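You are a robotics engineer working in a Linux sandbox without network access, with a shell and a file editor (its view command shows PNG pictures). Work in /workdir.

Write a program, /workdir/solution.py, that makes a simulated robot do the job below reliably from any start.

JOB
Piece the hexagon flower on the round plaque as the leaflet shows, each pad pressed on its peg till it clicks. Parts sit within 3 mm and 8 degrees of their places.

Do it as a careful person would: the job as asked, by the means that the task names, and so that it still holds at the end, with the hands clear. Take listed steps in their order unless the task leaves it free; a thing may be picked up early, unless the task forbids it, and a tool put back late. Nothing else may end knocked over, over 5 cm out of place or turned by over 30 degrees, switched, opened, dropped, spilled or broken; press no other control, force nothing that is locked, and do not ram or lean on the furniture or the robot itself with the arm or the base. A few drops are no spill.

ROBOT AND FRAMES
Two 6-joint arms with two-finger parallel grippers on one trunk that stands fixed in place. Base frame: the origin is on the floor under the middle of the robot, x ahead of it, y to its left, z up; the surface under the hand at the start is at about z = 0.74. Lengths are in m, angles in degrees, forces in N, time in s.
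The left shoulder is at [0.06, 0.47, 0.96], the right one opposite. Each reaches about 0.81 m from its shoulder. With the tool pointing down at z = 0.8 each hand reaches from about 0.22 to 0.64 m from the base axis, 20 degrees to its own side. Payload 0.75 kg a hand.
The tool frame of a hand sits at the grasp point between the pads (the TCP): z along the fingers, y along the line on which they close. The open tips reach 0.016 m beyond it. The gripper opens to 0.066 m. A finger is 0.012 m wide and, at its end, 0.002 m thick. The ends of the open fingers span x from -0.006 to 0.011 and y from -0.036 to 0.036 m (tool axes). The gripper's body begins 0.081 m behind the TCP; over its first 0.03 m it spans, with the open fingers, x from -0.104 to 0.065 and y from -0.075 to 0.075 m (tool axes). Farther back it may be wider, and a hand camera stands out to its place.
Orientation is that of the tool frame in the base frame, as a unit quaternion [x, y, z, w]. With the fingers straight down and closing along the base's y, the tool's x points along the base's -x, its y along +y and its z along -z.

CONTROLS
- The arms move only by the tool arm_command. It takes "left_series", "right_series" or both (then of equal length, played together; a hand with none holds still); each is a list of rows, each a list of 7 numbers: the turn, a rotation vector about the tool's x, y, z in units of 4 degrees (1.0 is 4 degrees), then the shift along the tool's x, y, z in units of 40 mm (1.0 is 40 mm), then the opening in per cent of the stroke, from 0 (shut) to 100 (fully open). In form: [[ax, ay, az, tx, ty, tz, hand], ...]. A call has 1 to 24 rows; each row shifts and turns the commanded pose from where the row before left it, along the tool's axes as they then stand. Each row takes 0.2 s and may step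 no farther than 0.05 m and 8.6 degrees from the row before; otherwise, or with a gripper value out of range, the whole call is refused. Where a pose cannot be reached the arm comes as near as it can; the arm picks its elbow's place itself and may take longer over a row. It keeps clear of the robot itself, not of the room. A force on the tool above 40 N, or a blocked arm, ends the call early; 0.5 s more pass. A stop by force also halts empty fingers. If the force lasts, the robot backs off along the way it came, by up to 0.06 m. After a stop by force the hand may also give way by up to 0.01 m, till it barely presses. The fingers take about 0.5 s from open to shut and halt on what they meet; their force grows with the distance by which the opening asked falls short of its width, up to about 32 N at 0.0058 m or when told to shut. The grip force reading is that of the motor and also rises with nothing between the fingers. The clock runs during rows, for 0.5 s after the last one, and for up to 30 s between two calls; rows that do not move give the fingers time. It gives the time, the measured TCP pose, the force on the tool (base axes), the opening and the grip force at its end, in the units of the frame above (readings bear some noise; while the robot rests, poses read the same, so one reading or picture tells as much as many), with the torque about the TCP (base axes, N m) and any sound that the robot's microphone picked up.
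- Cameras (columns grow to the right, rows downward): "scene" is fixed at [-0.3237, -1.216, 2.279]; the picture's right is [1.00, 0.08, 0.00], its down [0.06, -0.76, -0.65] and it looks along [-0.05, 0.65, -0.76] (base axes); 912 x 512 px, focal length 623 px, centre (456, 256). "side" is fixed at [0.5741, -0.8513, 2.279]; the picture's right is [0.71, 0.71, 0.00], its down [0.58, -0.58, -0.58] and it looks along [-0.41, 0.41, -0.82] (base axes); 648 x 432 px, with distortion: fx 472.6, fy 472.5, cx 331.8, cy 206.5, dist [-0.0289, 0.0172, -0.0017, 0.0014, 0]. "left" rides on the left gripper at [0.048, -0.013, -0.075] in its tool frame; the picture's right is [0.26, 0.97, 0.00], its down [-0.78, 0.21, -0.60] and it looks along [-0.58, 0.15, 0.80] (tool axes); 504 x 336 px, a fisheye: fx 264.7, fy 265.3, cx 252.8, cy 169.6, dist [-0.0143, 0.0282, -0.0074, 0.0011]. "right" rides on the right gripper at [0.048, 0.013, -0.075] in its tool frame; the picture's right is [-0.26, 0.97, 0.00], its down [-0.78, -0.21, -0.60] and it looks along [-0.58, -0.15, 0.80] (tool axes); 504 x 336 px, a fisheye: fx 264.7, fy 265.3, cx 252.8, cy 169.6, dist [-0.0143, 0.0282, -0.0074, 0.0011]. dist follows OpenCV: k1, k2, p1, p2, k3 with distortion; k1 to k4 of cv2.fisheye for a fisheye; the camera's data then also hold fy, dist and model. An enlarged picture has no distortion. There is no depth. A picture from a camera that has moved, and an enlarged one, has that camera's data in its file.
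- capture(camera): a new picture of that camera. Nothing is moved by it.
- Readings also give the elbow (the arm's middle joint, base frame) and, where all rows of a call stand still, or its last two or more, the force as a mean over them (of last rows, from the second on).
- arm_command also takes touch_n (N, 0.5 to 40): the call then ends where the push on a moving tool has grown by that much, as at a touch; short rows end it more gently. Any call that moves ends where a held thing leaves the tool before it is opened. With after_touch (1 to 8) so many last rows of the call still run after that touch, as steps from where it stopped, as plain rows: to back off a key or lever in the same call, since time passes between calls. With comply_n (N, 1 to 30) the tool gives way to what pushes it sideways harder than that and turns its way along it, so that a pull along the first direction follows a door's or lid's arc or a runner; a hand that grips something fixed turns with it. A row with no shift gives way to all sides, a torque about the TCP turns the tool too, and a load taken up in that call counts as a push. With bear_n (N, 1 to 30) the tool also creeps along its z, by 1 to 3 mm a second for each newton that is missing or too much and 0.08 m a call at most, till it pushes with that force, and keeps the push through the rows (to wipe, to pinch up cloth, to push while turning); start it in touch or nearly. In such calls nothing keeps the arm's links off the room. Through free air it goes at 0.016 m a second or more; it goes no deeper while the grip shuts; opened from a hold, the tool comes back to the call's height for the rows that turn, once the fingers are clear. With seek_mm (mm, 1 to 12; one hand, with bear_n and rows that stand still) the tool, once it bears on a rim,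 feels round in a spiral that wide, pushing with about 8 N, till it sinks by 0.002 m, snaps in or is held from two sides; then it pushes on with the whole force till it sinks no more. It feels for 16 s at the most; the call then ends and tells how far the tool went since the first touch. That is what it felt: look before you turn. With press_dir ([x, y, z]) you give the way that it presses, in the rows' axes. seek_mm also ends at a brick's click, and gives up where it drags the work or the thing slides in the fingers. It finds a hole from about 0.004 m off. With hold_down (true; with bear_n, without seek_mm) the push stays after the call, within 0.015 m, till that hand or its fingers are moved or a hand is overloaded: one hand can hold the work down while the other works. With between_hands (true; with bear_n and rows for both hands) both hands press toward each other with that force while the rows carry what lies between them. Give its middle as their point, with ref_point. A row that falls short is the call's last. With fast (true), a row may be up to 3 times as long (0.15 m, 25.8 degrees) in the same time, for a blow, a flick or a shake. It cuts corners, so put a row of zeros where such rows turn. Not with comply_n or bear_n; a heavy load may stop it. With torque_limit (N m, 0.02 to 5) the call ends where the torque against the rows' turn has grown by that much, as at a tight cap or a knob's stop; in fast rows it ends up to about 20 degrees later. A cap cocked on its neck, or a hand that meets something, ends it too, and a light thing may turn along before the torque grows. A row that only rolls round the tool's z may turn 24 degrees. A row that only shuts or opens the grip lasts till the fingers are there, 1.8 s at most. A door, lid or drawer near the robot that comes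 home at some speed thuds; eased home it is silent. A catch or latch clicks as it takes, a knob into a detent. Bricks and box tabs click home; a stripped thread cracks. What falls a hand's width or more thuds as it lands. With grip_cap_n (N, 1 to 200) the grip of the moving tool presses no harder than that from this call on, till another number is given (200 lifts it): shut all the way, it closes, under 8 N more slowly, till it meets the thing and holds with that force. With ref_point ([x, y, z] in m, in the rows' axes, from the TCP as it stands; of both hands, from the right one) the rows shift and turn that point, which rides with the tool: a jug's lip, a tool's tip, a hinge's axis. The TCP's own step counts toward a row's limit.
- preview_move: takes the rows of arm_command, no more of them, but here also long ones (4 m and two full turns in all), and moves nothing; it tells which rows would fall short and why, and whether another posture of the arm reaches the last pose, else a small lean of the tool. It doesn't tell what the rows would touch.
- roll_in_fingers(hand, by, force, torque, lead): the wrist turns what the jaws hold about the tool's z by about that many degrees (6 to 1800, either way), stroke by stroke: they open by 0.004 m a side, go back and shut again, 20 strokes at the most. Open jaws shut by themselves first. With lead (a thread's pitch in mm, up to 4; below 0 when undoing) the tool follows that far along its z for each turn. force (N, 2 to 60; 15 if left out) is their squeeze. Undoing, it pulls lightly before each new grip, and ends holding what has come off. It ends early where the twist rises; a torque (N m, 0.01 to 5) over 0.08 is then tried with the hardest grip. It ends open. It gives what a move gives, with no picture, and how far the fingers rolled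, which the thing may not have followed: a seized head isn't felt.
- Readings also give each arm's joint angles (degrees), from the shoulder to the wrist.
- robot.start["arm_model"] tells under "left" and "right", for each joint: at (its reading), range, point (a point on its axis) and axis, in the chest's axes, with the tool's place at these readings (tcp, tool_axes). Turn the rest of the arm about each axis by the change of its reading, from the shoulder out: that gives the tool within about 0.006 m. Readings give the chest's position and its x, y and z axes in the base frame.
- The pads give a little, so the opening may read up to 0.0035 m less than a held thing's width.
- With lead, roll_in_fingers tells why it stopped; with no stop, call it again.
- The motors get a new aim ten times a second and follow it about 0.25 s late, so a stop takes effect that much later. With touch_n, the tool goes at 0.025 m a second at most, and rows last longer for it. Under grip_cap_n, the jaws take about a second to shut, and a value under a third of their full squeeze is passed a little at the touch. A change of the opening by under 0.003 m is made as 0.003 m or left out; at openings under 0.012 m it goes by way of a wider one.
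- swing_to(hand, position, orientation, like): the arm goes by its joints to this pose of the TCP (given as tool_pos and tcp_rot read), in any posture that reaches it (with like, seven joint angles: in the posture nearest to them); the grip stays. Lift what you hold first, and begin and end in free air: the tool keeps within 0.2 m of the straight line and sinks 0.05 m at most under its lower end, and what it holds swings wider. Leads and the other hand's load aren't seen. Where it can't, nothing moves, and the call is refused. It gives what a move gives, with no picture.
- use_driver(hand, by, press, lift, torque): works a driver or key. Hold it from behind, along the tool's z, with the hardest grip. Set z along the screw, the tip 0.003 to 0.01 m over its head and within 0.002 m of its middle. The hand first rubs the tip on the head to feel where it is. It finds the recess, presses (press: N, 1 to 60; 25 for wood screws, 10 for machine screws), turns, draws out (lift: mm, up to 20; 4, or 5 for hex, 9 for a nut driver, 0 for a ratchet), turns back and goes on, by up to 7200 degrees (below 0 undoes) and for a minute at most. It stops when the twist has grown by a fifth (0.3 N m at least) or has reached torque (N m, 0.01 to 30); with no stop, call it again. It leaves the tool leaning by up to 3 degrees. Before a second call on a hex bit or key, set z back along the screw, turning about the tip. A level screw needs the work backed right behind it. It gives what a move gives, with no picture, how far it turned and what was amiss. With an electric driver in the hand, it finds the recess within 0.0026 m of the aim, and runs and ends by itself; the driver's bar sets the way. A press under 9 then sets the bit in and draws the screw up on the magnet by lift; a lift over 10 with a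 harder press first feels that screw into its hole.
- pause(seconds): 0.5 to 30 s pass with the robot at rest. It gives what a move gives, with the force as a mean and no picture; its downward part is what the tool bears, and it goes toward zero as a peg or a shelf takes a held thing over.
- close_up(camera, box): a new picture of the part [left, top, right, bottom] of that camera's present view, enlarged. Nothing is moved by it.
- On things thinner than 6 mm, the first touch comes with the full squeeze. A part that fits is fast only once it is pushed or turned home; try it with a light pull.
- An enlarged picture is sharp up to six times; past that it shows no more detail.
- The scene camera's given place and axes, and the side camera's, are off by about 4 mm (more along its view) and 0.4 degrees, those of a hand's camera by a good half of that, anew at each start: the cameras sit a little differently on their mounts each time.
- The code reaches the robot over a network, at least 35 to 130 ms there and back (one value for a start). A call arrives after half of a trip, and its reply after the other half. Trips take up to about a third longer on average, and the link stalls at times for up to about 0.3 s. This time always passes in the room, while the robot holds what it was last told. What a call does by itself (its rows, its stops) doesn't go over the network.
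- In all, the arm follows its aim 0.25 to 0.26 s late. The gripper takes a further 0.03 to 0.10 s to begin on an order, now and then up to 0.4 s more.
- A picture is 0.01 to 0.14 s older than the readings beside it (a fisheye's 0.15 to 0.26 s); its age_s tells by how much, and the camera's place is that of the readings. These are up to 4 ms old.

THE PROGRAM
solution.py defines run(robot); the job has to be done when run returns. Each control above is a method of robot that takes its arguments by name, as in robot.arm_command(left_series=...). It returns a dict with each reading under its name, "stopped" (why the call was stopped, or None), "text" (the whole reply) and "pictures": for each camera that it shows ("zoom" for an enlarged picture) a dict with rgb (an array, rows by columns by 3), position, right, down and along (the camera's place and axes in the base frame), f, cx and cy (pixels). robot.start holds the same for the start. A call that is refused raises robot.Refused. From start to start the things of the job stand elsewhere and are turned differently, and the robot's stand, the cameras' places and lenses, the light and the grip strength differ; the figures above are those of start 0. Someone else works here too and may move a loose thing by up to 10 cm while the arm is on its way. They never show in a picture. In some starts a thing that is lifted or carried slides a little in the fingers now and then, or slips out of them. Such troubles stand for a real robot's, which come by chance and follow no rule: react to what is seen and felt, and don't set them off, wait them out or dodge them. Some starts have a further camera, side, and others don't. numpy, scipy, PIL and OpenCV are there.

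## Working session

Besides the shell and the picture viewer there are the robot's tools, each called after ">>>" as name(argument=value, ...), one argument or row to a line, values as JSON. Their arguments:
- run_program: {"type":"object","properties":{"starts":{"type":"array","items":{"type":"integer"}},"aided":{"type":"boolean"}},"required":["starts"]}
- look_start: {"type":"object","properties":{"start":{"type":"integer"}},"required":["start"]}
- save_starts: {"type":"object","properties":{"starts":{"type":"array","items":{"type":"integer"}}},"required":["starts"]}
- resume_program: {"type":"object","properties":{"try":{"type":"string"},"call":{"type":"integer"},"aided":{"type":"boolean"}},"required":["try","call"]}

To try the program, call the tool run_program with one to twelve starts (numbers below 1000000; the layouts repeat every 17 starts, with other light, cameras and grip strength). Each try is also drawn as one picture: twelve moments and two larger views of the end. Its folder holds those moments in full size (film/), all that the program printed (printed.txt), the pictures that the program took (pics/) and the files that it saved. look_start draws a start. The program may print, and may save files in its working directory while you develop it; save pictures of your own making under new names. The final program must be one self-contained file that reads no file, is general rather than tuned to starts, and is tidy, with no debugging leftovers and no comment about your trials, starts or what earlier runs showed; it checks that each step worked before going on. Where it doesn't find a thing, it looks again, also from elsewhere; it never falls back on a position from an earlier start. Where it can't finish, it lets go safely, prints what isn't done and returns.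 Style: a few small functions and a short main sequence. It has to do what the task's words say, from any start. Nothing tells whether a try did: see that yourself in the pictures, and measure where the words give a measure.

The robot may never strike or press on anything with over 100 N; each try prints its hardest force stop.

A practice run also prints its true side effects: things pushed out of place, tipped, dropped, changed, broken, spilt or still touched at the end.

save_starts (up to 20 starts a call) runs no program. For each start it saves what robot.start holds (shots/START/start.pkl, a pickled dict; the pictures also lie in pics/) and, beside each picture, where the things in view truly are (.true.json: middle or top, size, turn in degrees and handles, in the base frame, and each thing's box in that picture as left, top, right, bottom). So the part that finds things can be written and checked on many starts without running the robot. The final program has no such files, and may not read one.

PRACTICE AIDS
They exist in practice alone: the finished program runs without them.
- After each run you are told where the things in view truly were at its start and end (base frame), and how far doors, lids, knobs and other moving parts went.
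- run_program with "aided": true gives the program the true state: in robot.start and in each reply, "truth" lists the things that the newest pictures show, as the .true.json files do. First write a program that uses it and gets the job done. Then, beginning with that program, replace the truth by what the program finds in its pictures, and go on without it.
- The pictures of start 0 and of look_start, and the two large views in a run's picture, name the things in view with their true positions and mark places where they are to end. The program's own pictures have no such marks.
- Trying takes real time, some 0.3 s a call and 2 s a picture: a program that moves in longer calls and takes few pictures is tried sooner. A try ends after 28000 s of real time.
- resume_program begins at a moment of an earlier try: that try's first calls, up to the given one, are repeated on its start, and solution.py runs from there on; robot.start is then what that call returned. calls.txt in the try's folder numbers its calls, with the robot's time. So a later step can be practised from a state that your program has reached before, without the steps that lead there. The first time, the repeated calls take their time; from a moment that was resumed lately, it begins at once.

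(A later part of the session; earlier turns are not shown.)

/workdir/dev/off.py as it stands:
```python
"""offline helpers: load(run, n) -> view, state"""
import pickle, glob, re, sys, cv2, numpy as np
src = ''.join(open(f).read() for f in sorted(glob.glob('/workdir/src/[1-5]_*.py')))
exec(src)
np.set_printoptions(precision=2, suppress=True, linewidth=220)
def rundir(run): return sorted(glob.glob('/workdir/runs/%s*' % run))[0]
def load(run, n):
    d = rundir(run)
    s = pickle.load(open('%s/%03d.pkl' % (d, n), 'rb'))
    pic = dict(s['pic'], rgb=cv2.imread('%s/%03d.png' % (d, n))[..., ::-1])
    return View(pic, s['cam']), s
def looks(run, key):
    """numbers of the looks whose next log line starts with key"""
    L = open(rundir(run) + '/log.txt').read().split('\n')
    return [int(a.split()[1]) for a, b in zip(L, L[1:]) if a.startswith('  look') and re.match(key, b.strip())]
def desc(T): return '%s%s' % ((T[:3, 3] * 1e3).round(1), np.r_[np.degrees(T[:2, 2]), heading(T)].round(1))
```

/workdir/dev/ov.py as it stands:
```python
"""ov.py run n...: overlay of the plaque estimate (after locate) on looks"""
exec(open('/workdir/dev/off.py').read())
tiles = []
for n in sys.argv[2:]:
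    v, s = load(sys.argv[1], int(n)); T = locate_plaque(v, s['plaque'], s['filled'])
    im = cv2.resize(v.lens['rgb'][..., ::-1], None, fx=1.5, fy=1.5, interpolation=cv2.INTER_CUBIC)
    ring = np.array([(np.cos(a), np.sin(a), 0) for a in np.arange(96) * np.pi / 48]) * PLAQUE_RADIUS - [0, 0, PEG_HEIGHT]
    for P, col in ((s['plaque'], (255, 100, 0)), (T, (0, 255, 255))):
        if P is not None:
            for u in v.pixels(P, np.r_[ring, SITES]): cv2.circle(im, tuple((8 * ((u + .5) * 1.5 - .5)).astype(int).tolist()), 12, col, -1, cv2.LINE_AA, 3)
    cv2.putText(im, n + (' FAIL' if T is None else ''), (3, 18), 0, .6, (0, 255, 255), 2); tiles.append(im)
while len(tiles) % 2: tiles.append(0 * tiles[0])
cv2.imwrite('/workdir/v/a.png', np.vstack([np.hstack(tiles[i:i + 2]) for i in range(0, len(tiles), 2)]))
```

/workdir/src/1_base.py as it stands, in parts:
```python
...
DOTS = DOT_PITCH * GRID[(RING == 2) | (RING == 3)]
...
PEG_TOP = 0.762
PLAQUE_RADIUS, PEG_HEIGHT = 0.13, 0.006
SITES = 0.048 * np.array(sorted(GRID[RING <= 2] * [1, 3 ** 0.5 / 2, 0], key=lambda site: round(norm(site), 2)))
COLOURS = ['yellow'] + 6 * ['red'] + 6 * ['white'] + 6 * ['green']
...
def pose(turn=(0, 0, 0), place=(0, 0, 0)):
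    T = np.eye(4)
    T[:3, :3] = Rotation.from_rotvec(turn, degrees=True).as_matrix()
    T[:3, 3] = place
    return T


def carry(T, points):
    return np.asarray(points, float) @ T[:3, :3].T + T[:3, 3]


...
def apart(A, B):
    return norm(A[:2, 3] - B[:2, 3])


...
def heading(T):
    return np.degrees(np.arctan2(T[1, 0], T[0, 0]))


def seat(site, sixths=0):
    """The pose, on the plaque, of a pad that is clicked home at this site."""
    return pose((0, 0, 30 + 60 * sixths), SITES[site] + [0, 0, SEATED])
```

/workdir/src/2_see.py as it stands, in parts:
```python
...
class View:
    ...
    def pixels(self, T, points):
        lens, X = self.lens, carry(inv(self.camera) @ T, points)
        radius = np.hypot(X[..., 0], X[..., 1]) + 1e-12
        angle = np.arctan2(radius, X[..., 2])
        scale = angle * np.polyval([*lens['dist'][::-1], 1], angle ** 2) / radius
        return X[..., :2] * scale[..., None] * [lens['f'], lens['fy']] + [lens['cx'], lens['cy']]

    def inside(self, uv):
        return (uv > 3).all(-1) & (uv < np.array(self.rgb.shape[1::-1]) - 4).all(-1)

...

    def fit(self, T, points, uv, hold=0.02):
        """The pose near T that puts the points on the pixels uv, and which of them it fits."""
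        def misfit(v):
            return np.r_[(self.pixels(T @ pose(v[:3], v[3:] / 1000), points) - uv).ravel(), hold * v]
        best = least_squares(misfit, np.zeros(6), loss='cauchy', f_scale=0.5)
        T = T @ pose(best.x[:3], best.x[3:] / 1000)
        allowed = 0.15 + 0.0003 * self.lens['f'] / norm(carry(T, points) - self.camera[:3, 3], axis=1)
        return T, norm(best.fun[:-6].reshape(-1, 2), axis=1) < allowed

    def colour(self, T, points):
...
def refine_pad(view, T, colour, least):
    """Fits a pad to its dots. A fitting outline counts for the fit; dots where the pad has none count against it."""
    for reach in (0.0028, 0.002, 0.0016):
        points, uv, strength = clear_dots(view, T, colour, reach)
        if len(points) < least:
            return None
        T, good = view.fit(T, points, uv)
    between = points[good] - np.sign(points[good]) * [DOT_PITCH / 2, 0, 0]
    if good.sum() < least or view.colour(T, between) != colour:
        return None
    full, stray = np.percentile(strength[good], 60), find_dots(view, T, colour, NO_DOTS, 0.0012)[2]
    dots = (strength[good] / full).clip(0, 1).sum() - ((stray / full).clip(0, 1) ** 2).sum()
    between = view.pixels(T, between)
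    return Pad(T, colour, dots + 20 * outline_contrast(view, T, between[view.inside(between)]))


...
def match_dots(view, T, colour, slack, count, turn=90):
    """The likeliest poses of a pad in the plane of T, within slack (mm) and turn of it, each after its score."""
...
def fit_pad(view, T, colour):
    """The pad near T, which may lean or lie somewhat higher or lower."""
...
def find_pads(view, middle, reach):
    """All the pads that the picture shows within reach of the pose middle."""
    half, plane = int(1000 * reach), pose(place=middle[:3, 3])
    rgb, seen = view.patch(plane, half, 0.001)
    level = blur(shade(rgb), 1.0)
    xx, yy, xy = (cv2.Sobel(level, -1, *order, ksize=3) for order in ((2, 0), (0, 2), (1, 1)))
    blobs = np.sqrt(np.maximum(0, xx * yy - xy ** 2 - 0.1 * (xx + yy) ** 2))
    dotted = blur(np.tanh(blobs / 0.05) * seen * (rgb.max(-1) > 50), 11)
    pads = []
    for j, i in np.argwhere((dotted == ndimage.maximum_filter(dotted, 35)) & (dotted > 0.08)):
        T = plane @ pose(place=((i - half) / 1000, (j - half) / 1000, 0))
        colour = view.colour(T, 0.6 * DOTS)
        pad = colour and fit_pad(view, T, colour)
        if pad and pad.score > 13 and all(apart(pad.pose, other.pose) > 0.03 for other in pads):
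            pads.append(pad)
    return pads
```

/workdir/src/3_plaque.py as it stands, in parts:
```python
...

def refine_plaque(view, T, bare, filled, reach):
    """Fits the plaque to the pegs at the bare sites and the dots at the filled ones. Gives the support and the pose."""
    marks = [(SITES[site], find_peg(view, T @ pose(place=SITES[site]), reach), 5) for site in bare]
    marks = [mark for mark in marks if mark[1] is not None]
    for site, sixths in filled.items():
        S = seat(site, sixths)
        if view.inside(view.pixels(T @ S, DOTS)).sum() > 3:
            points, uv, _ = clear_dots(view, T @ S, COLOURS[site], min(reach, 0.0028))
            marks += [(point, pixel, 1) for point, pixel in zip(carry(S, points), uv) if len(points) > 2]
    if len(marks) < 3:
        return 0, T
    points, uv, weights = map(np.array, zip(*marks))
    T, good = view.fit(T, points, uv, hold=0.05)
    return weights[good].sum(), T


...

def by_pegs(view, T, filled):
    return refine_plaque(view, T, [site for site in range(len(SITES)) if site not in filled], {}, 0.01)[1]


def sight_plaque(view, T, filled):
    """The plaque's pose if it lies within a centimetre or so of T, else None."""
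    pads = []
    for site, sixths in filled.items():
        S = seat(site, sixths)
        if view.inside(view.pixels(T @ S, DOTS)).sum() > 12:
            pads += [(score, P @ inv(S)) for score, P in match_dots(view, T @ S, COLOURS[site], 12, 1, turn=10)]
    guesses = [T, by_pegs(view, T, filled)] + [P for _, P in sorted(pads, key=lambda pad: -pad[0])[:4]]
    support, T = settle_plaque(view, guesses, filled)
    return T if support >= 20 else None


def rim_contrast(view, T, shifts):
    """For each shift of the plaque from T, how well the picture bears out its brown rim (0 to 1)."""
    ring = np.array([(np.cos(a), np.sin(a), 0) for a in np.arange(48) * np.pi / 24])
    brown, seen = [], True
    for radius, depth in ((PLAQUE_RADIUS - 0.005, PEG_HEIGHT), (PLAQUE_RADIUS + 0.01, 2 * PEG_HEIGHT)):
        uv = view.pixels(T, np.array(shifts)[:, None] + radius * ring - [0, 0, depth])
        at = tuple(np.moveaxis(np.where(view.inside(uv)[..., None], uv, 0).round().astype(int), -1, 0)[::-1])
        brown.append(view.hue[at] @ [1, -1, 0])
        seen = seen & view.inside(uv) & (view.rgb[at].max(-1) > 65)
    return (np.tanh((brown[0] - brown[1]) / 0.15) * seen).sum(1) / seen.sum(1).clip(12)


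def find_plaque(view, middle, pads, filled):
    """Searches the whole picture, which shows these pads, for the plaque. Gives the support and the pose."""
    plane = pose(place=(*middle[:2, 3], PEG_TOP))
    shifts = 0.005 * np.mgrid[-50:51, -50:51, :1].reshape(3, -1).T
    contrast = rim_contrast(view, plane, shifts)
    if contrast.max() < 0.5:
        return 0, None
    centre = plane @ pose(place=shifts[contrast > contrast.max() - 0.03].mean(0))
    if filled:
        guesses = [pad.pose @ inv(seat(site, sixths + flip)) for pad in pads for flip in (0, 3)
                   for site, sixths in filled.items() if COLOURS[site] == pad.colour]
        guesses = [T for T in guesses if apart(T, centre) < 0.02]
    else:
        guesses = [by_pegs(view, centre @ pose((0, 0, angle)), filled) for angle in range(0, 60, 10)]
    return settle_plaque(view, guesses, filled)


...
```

```bash
cd /workdir && cp -r src /tmp/src_009 && python3 - <<'EOF'
def sub(f, a, b):
    s = open(f).read(); assert s.count(a) == 1, (f, a, s.count(a)); open(f, 'w').write(s.replace(a, b))
f = 'src/1_base.py'
sub(f, "PLAQUE_RADIUS, PEG_HEIGHT = 0.13, 0.006\n", "PLAQUE_RADIUS, CHAMFER, PEG_HEIGHT = 0.13, 0.0027, 0.006\nSPOKES = np.array([(np.cos(a), np.sin(a), 0) for a in np.arange(72) * np.pi / 36])\n")
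f = 'src/2_see.py'
sub(f, '''    def fit(self, T, points, uv, hold=0.02):
        """The pose near T that puts the points on the pixels uv, and which of them it fits."""
        def misfit(v):
            return np.r_[(self.pixels(T @ pose(v[:3], v[3:] / 1000), points) - uv).ravel(), hold * v]
        best = least_squares(misfit, np.zeros(6), loss='cauchy', f_scale=0.5)
        T = T @ pose(best.x[:3], best.x[3:] / 1000)
        allowed = 0.15 + 0.0003 * self.lens['f'] / norm(carry(T, points) - self.camera[:3, 3], axis=1)
        return T, norm(best.fun[:-6].reshape(-1, 2), axis=1) < allowed
''', '''    def misses(self, T, points, uv):
        return (self.pixels(T, points) - uv).ravel()

    def hits(self, T, points, uv):
        """Which of the points the pose T puts on their pixels uv."""
        allowed = 0.15 + 0.0003 * self.lens['f'] / norm(carry(T, points) - self.camera[:3, 3], axis=1)
        return norm(self.pixels(T, points) - uv, axis=1) < allowed
''')
sub(f, '''        T, good = view.fit(T, points, uv)
''', '''        T = fit_pose(T, lambda T: view.misses(T, points, uv), 0.02)
    good = view.hits(T, points, uv)
''')
sub('src/1_base.py', '''def seat(site''', '''def fit_pose(T, misfit, hold):
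    """The pose near T that makes most of the values of misfit(pose) small; hold is the cost of a mm or degree."""
    def moved(v):
        return T @ pose(v[:3], v[3:] / 1000)
    return moved(least_squares(lambda v: np.r_[misfit(moved(v)), hold * v], np.zeros(6), loss='cauchy', f_scale=0.5).x)


def seat(site''')
f = 'src/3_plaque.py'
sub(f, '''def refine_plaque(view, T, bare, filled, reach):
    """Fits the plaque to the pegs at the bare sites and the dots at the filled ones. Gives the support and the pose."""
''', '''def find_rim(view, T, reach):
    """Points that lie in line of sight with the plaque's outline, where brown ends within reach of the rim of T."""
    radii = PLAQUE_RADIUS + np.arange(-reach - 0.005, reach + 0.003, 0.0005)
    spokes = radii[:, None] * SPOKES[:, None] - [0, 0, PEG_HEIGHT]
    uv = view.pixels(T, spokes).astype(np.float32)
    rgb = cv2.remap(view.rgb, uv, None, cv2.INTER_LINEAR) + 10
    brown, clear = np.log(rgb[..., 0] / rgb[..., 1]), view.inside(uv) & (rgb.max(-1) > 70)
    slope = -ndimage.gaussian_filter1d(brown, 2, order=1)
    drop = np.roll(brown, 6, axis=1) - np.roll(brown, -6, axis=1)
    edges = (slope == ndimage.maximum_filter1d(slope, 13)) & (drop > 0.2) & (drop < 0.55) & (np.roll(brown, 6, axis=1) > 0.15)
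    return carry(T, spokes[edges & ndimage.minimum_filter1d(clear, 13, mode='constant')])


def off_rim(view, T, rim):
    """How many mm the lines of sight through these points pass outside the chamfered rim of a plaque at T."""
    eye = carry(inv(T), view.camera[:3, 3]) + [0, 0, PEG_HEIGHT]
    rays = carry(inv(T), rim) + [0, 0, PEG_HEIGHT] - eye
    top, low = (norm((eye - rays * (eye[2] + depth) / rays[:, 2:])[:, :2], axis=1) for depth in (0, CHAMFER))
    return 1000 * (np.minimum(top + CHAMFER, low) - PLAQUE_RADIUS)


def by_rim(view, T):
    for reach in (0.02, 0.01, 0.004):
        rim = find_rim(view, T, reach)
        if len(rim) > 9:
            T = fit_pose(T, lambda T: off_rim(view, T, rim) * 0.002 / reach, np.repeat([0.1, 0.03], 3))
    return T


def refine_plaque(view, T, bare, filled, reach):
    """Fits the plaque to its rim, the bare sites' pegs and the filled sites' dots. Gives the support and the pose."""
''')
sub(f, '''    T, good = view.fit(T, points, uv, hold=0.05)
    return weights[good].sum(), T
''', '''    rim = find_rim(view, T, 0.004)
    T = fit_pose(T, lambda T: np.r_[view.misses(T, points, uv), 0.4 * off_rim(view, T, rim)], 0.05)
    return weights[view.hits(T, points, uv)].sum() + 0.5 * (abs(off_rim(view, T, rim)) < 1).sum(), T
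''')
sub(f, "if len(marks) < 3:", "if len(marks) < 2:")
sub(f, '''    pads = []
    for site, sixths in filled.items():
        S = seat(site, sixths)
        if view.inside(view.pixels(T @ S, DOTS)).sum() > 12:
            pads += [(score, P @ inv(S)) for score, P in match_dots(view, T @ S, COLOURS[site], 12, 1, turn=10)]
    guesses = [T, by_pegs(view, T, filled)] + [P for _, P in sorted(pads, key=lambda pad: -pad[0])[:4]]
''', '''    guesses, pads, T = [T], [], by_rim(view, T)
    for site, sixths in filled.items():
        S = seat(site, sixths)
        if view.inside(view.pixels(T @ S, DOTS)).sum() > 12:
            pads += [(score, P @ inv(S)) for score, P in match_dots(view, T @ S, COLOURS[site], 12, 1, turn=10)]
    guesses += [T @ pose((0, 0, angle)) for angle in (0, -2.5, 2.5, -5, 5)]
    guesses += [by_pegs(view, T, filled)] + [P for _, P in sorted(pads, key=lambda pad: -pad[0])[:2]]
''')
sub(f, '''    ring = np.array([(np.cos(a), np.sin(a), 0) for a in np.arange(48) * np.pi / 24])
''', '')
sub(f, "radius * ring - [0", "radius * SPOKES - [0")
sub(f, "seen.sum(1).clip(12)", "seen.sum(1).clip(18)")
EOF
cat > /tmp/b.py <<'EOF'
exec(open('/workdir/dev/off.py').read())
import time
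_sp = settle_plaque
def settle_plaque(view, guesses, filled):
    bare = [i for i in range(19) if i not in filled]
    print('     guesses', [int(refine_plaque(view, T, bare, filled, 0.003)[0]) for T in guesses], end=' '); r = _sp(view, guesses, filled); print('final', r[0]); return r
for n in (71, 72, 90, 106, 130, 149, 150, 205, 225, 256, 274, 277):
    v, s = load('009_start1', n); t = time.time()
    R = by_rim(v, s['plaque']); T = sight_plaque(v, s['plaque'], s['filled'])
    print(n, 'prior', desc(s['plaque']), 'rim', len(find_rim(v, R, .003)), desc(R), 'fit', T is not None and desc(T))
EOF
python3 /tmp/b.py
```

```text
     guesses [8, 33, 20, 57, 22, 30, 77, 28, 18] final 71.0
71 prior [377.4 165.8 760.2][ 0.  -0.  28.8] rim 30 [373.5 157.3 753.4][-1.3  0.1 28.8] fit [373.7 157.7 753.4][-0.9  0.9 31.8]
     guesses [12, 63, 48, 43, 26, 16, 64, 61, 63] final 69.5
72 prior [376.6 152.6 761.1][ 0.  -0.  31.7] rim 27 [373.  155.2 749.8][-3.6  2.6 31.8] fit [373.3 155.5 750. ][-3.2  3.  32.1]
     guesses [6, 18, 17, 26, 19, 51, 71, 34, 9] final 73.0
90 prior [377.4 163.  762.4][-0.1  0.1 28. ] rim 30 [371.6 160.4 755.2][-1.7 -0.8 28. ] fit [371.8 160.8 755.4][-1.3  0.3 33.6]
     guesses [13, 23, 20, 22, 21, 52, 65, 39, 20] final 74.5
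106 prior [378.4 163.4 762.3][-0.3 -0.1 28. ] rim 31 [361.4 151.  743.6][ 2.4  4.3 27.9] fit [361.4 151.8 743.8][ 2.5  4.6 34. ]
     guesses [5, 24, 14, 74, 18, 57, 81, 38, 10] final 85.0
130 prior [376.8 163.4 758.9][ 0.   0.  27.7] rim 29 [373.2 154.1 750.7][ 0.8  2.  27.7] fit [373.3 154.4 750.9][ 0.8  2.4 31. ]
     guesses [8, 80, 24, 56, 24, 16, 82, 80, 79] final 76.5
149 prior [381.8 158.6 761.5][ 0.   0.  29.6] rim 21 [379.4 157.4 757.3][-2.5 -0.7 29.6] fit [379.4 157.2 757.8][-2.6 -0.7 30.1]
     guesses [24, 15, 15, 18, 13, 15, 11, 2, 13] final 29.0
150 prior [374.8 155.3 760.6][-0.   0.  28.4] rim 26 [379.7 159.1 755.1][ 1.5  2.  28.4] fit [375.2 155.3 761.5][ 0.6 -0.9 29.5]
     guesses [11, 11, 10, 19, 9, 11, 11, 7, 17] final 22.0
205 prior [374.2 151.7 757.1][ 0.  -0.  31.5] rim 6 [374.2 151.7 757.1][ 0.  -0.  31.5] fit [374.  152.5 756.4][ 0.4 -0.6 33.3]
     guesses [11, 13, 13, 129, 18, 173, 13, 143, 158] final 180.5
225 prior [374.9 161.7 763. ][-0.1  0.2 27.7] rim 18 [370.4 157.8 748.9][ 0.3  0.7 27.7] fit [370.8 158.2 749.6][ 0.8  1.2 31.7]
     guesses [10, 10, 8, 5, 4, 3, 10, 5, 9] final 10.5
256 prior [375.8 162.8 762.7][-0.1  0.2 27.9] rim 3 [375.8 162.8 762.7][-0.1  0.2 27.9] fit False
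     guesses [11, 20, 22, 69, 16, 56, 20, 26, 35] final 105.0
274 prior [375.5 162.3 762.4][-0.2  0.2 27.8] rim 28 [378.  159.7 756.4][-1.3 -0.8 27.8] fit [378.4 160.3 756.1][-1.   0.3 31. ]
     guesses [18, 78, 22, 20, 20, 19, 78, 43, 78] final 87.5
277 prior [372.8 155.  761.7][ 0.   0.  32.1] rim 27 [376.8 160.7 757. ][-1.  -2.  32.1] fit [377.2 161.3 756.5][-0.7 -1.2 31.1]
```

```bash
cd /workdir; python3 - <<'EOF'
s = open('dev/ov.py').read()
s = s.replace("    cv2.putText", "    for u in v.pixels(np.eye(4), find_rim(v, s['plaque'], 0.02)): cv2.circle(im, tuple((8 * ((u + .5) * 1.5 - .5)).astype(int).tolist()), 20, (255, 0, 255), 1, cv2.LINE_AA, 3)\n    cv2.putText")
open('dev/ov.py', 'w').write(s)
EOF
python3 dev/ov.py 009_start1 150 256 205 279 && echo done
```

```text
done
```

View /workdir/v/a.png

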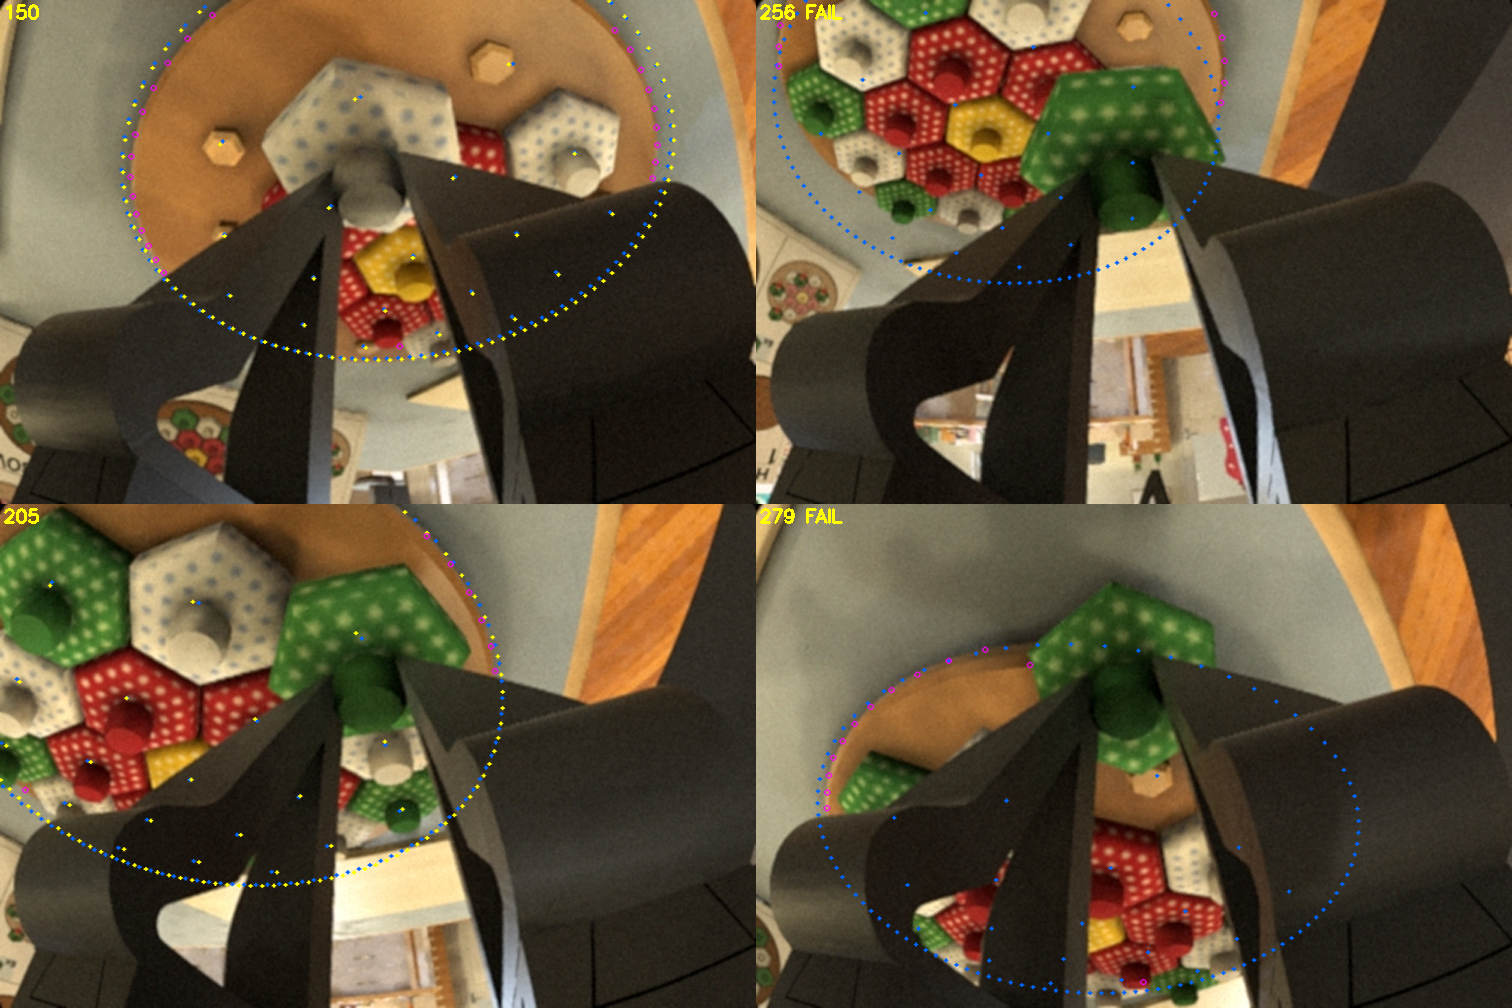

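```bash
cd /workdir && python3 - <<'EOF'
def sub(f, a, b):
    s = open(f).read(); assert s.count(a) == 1, (f, a, s.count(a)); open(f, 'w').write(s.replace(a, b))
f = 'src/3_plaque.py'
s = open(f).read()
a, b = s.index("def by_pegs"), s.index("def rim_contrast")
s = s[:a] + '''def by_pegs(view, T, filled):
    return refine_plaque(view, T, [site for site in range(len(SITES)) if site not in filled], {}, 0.01)[1]


def by_pads(pads, T, filled):
    """The poses near T at which the plaque would have one of these pads at a filled site."""
    poses = [pad.pose @ inv(seat(site, sixths + flip)) for pad in pads for flip in (0, 3)
             for site, sixths in filled.items() if COLOURS[site] == pad.colour]
    return [P for P in poses if apart(P, T) < 0.025]


def sight_plaque(view, T, filled):
    """The plaque's pose if it lies within two centimetres or so of T, else None."""
    support, best = settle_plaque(view, [T], filled)
    if support < 100:
        T = by_rim(view, T)
        pads = sorted(find_pads(view, T, PLAQUE_RADIUS), key=lambda pad: -pad.score) if filled else []
        guesses = [best, by_pegs(view, T, filled)] + [T @ pose((0, 0, angle)) for angle in np.arange(-7.5, 8, 2.5)]
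        guesses += [P for P in by_pads(pads, T, filled) if abs(heading(inv(T) @ P)) < 15][:3]
        support, best = settle_plaque(view, guesses, filled)
    return best if support >= 35 else None


''' + s[b:]
open(f, 'w').write(s)
sub(f, '''        guesses = [pad.pose @ inv(seat(site, sixths + flip)) for pad in pads for flip in (0, 3)
                   for site, sixths in filled.items() if COLOURS[site] == pad.colour]
        guesses = [T for T in guesses if apart(T, centre) < 0.02]
''', '''        guesses = by_pads(pads, centre, filled)
''')
EOF
sed -i 's/^for n in .*/for n in (149, 150, 151, 205, 256, 279):/; s/print(n, .prior/print(round(time.time() - t, 1), n, '"'"'prior/' /tmp/b.py; python3 /tmp/b.py
```

```text
     guesses [8] final 25.0
     guesses [27, 82, 14, 24, 24, 80, 56, 16, 15, 82] final 76.5
5.7 149 prior [381.8 158.6 761.5][ 0.   0.  29.6] rim 21 [379.4 157.4 757.3][-2.5 -0.7 29.6] fit [379.4 157.2 757.8][-2.6 -0.7 30.1]
     guesses [24] final 29.0
     guesses [23, 11, 20, 13, 15, 15, 18, 15, 10, 71] final 71.0
5.3 150 prior [374.8 155.3 760.6][-0.   0.  28.4] rim 26 [379.7 159.1 755.1][ 1.5  2.  28.4] fit [378.6 158.1 758. ][-1.4 -1.2 30.2]
     guesses [23] final 33.5
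     guesses [31, 26, 17, 17, 18, 16, 19, 14, 19, 73] final 75.0
4.6 151 prior [375.4 154.7 761.3][ 0.  -0.  29.3] rim 24 [379.  157.8 754.6][ 0.3  2.  29.3] fit [378.5 157.2 757.4][-1.8 -0.3 30.2]
     guesses [11] final 16.5
     guesses [19, 11, 12, 9, 10, 11, 19, 11, 9, 102] final 114.5
4.1 205 prior [374.2 151.7 757.1][ 0.  -0.  31.5] rim 6 [374.2 151.7 757.1][ 0.  -0.  31.5] fit [373.4 156.4 748.5][-0.7  4.6 31.8]
     guesses [10] final 10.5
     guesses [11, 10, 8, 4, 8, 10, 5, 3, 3, 178] final 173.5
3.8 256 prior [375.8 162.8 762.7][-0.1  0.2 27.9] rim 3 [375.8 162.8 762.7][-0.1  0.2 27.9] fit [369.4 145.9 742.1][-0.1  7.8 31.9]
     guesses [14] final 15.0
     guesses [17, 13, 15, 12, 8, 13, 12, 10, 9] final 19.0
3.5 279 prior [372.1 155.1 763.1][ 0.   0.  31.7] rim 11 [366.5 157.9 760.6][ 1.   2.1 31.7] fit False
```

```bash
cd /workdir && cat > dev/bench_plaque.py <<'EOF'
import os; os.environ['OMP_NUM_THREADS'] = os.environ['OPENBLAS_NUM_THREADS'] = '1'
exec(open('/workdir/dev/off.py').read())
from multiprocessing import Pool
import time
cv2.setNumThreads(1)
SUP = []
_sp = settle_plaque
def settle_plaque(*a):
    r = _sp(*a); SUP.append(r); return r
def one(k):
    v, s = load(*k); filled = s['filled']; rng = np.random.default_rng(k[1]); SUP.clear(); t = time.time()
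    T = sight_plaque(v, s['plaque'], filled); t = time.time() - t
    ref = SUP[-1]; out = [k, len(filled), t, ref[0]]
    tip = s['at'][:3, 3]; site = np.argmin(norm((carry(ref[1], SITES) - tip)[:, :2], axis=1))
    P = pose(rng.normal(0, 2, 3), tip + rng.normal(0, 0.005, 3)) @ pose(place=-tip) @ ref[1]
    SUP.clear(); sight_plaque(v, P, filled)
    for sup, Q in (SUP[0], SUP[-1]): out += [sup, 1e3 * norm(carry(Q, SITES[site]) - carry(ref[1], SITES[site])) if Q is not None else 99]
    return out
keys = [(r, n) for r in sys.argv[2:] for n in looks(r, "plaque|RECOVER Mishap\\('the plaque")][::int(sys.argv[1])]
with Pool(2) as p: out = p.map(one, keys, 4)
A = np.array([o[1:] for o in out])
print(len(A), 'time', A[:, 1].mean(), 'ref support', np.percentile(A[:, 2], [0, 2, 5, 10, 25, 50, 75]))
print('quick wrong supports', np.sort(A[A[:, 4] > 1.5, 3])[-12:], 'quick right', (A[:, 4] <= 1.5).mean())
print('err pct', np.percentile(A[:, 6], [50, 90, 97]))
for o in out:
    if o[3] < 45 or o[7] > 1.2: print(o[0], np.array(o[1:]))
EOF
sed -i 's/if support < 100:/if support < 65:/' src/3_plaque.py; time python3 dev/bench_plaque.py 3 008_start2 009_start1 009_start3 009_start6 009_start13
```

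```text
128 time 0.7717869076877832 ref support [ 19.    43.58  51.    59.85  76.25  93.5  138.5 ]
quick wrong supports [ 45.5  46.5  47.   49.   49.   49.5  50.   59.   62.   72.   82.  213. ] quick right 0.0859375
err pct [0.01 2.39 8.78]
('008_start2', 27) [ 0.    1.55 42.5  22.5   9.3  42.5   0.01]
('008_start2', 80) [ 10.     0.26 111.    12.    15.14   6.    10.85]
('008_start2', 85) [11.    0.29 92.5   8.    7.12 12.5   6.97]
('009_start1', 72) [ 9.    2.97 69.5   7.5  12.57 21.    3.93]
('009_start1', 158) [10.    1.11 44.5   0.   18.77 44.5   0.  ]
('009_start1', 189) [ 15.     0.23 169.    72.     6.88  72.     6.88]
('009_start1', 194) [ 16.     0.37 106.5   82.     6.88  82.     6.88]
('009_start1', 279) [18.    2.19 19.   15.    7.4  16.5   8.34]
('009_start3', 114) [14.    0.21 76.5  25.    7.32 24.    7.32]
('009_start6', 17) [ 0.    2.09 40.    0.    9.58 45.    0.02]
('009_start6', 104) [ 14.     0.34 104.   213.     1.73 213.     1.73]
('009_start6', 109) [ 15.     0.35  84.    42.5   11.37 220.5    6.93]
('009_start6', 127) [18.    0.19 82.    8.   12.14  8.   12.14]
('009_start13', 109) [ 10.     0.34  66.    14.    13.48 129.5    6.19]
('009_start13', 135) [ 15.     0.41 263.    10.5   18.39  14.5   16.78]
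('009_start13', 150) [ 17.     0.2  101.5   13.    10.66  13.    10.66]
('009_start13', 158) [18.    0.2  90.   18.    9.25 17.    6.29]
real	3m7.018s
user	6m5.408s
sys	0m0.674s
```

```bash
cd /workdir && python3 - <<'EOF'
f = 'src/3_plaque.py'
s = open(f).read()
a, b = s.index("def by_pads"), s.index("def rim_contrast")
s = s[:a] + '''def by_dots(view, T, filled):
    """The poses of the plaque that the clearest of its seated pads suggest, if it lies near T."""
    matches = [(score, P, site) for site, sixths in filled.items()
               if view.inside(view.pixels(T @ seat(site), DOTS)).sum() > 12
               for score, P in match_dots(view, T @ seat(site, sixths), COLOURS[site], 18, 1, turn=10)]
    for _, P, site in sorted(matches, key=lambda match: -match[0])[:4]:
        pad = fit_pad(view, P, COLOURS[site])
        yield (pad.pose if pad else P) @ inv(seat(site, filled[site]))


def sight_plaque(view, T, filled):
    """The plaque's pose if it lies within two centimetres or so of T, else None."""
    R = by_rim(view, T)
    guesses = [T, R, by_pegs(view, R, filled), *by_dots(view, R, filled)]
    support, T = settle_plaque(view, guesses + [R @ pose((0, 0, angle)) for angle in (-6, -3, 3, 6)], filled)
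    return T if support >= 35 else None


''' + s[b:]
s = s.replace('''        guesses = by_pads(pads, centre, filled)
''', '''        guesses = [pad.pose @ inv(seat(site, sixths + flip)) for pad in pads for flip in (0, 3)
                   for site, sixths in filled.items() if COLOURS[site] == pad.colour]
        guesses = [T for T in guesses if apart(T, centre) < 0.025]
''')
open(f, 'w').write(s)
EOF
time python3 dev/bench_plaque.py 3 008_start2 009_start1 009_start3 009_start6 009_start13; python3 /tmp/b.py | grep -v "^$" | cut -c1-150
```

```text
128 time 2.486674239858985 ref support [ 22.    43.58  51.    59.85  76.5   94.25 140.  ]
quick wrong supports [] quick right 1.0
err pct [0.01 0.03 0.05]
('008_start2', 27) [ 0.    1.49 42.5  42.5   0.02 42.5   0.02]
('009_start1', 158) [10.    1.13 44.5  44.5   0.01 44.5   0.01]
('009_start1', 256) [18.    1.98 22.   22.    0.   22.    0.  ]
('009_start6', 17) [ 0.    1.56 40.   45.    0.02 45.    0.02]
     guesses [8, 80, 82, 82, 75, 10, 5, 14, 18, 43, 13] final 76.5
4.5 149 prior [381.8 158.6 761.5][ 0.   0.  29.6] rim 21 [379.4 157.4 757.3][-2.5 -0.7 29.6] fit [379.4 157.2 757.8][-2.6 -0.7 30.1]
     guesses [24, 15, 11, 8, 7, 11, 68, 16, 11, 17, 12] final 72.0
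4.4 150 prior [374.8 155.3 760.6][-0.   0.  28.4] rim 26 [379.7 159.1 755.1][ 1.5  2.  28.4] fit [378.6 158.1 758. ][-1.4 -1.1 30.2]
     guesses [23, 16, 26, 10, 6, 15, 8, 20, 17, 20, 7] final 30.5
4.6 151 prior [375.4 154.7 761.3][ 0.  -0.  29.3] rim 24 [379.  157.8 754.6][ 0.3  2.  29.3] fit False
     guesses [11, 11, 11, 101, 5, 6, 7, 9, 5, 9, 9] final 117.5
4.2 205 prior [374.2 151.7 757.1][ 0.  -0.  31.5] rim 6 [374.2 151.7 757.1][ 0.  -0.  31.5] fit [373.4 156.4 748.5][-0.7  4.6 31.8]
     guesses [10, 10, 10, 5, 3, 24, 9, 7, 6, 5, 5] final 22.0
4.0 256 prior [375.8 162.8 762.7][-0.1  0.2 27.9] rim 3 [375.8 162.8 762.7][-0.1  0.2 27.9] fit False
     guesses [14, 13, 13, 69, 13, 7, 10, 11, 11, 9, 7] final 88.5
3.9 279 prior [372.1 155.1 763.1][ 0.   0.  31.7] rim 11 [366.5 157.9 760.6][ 1.   2.1 31.7] fit [379.9 156.3 759.6][-0.3 -1.7 29.4]
real	5m19.286s
user	10m32.831s
sys	0m0.202s
```

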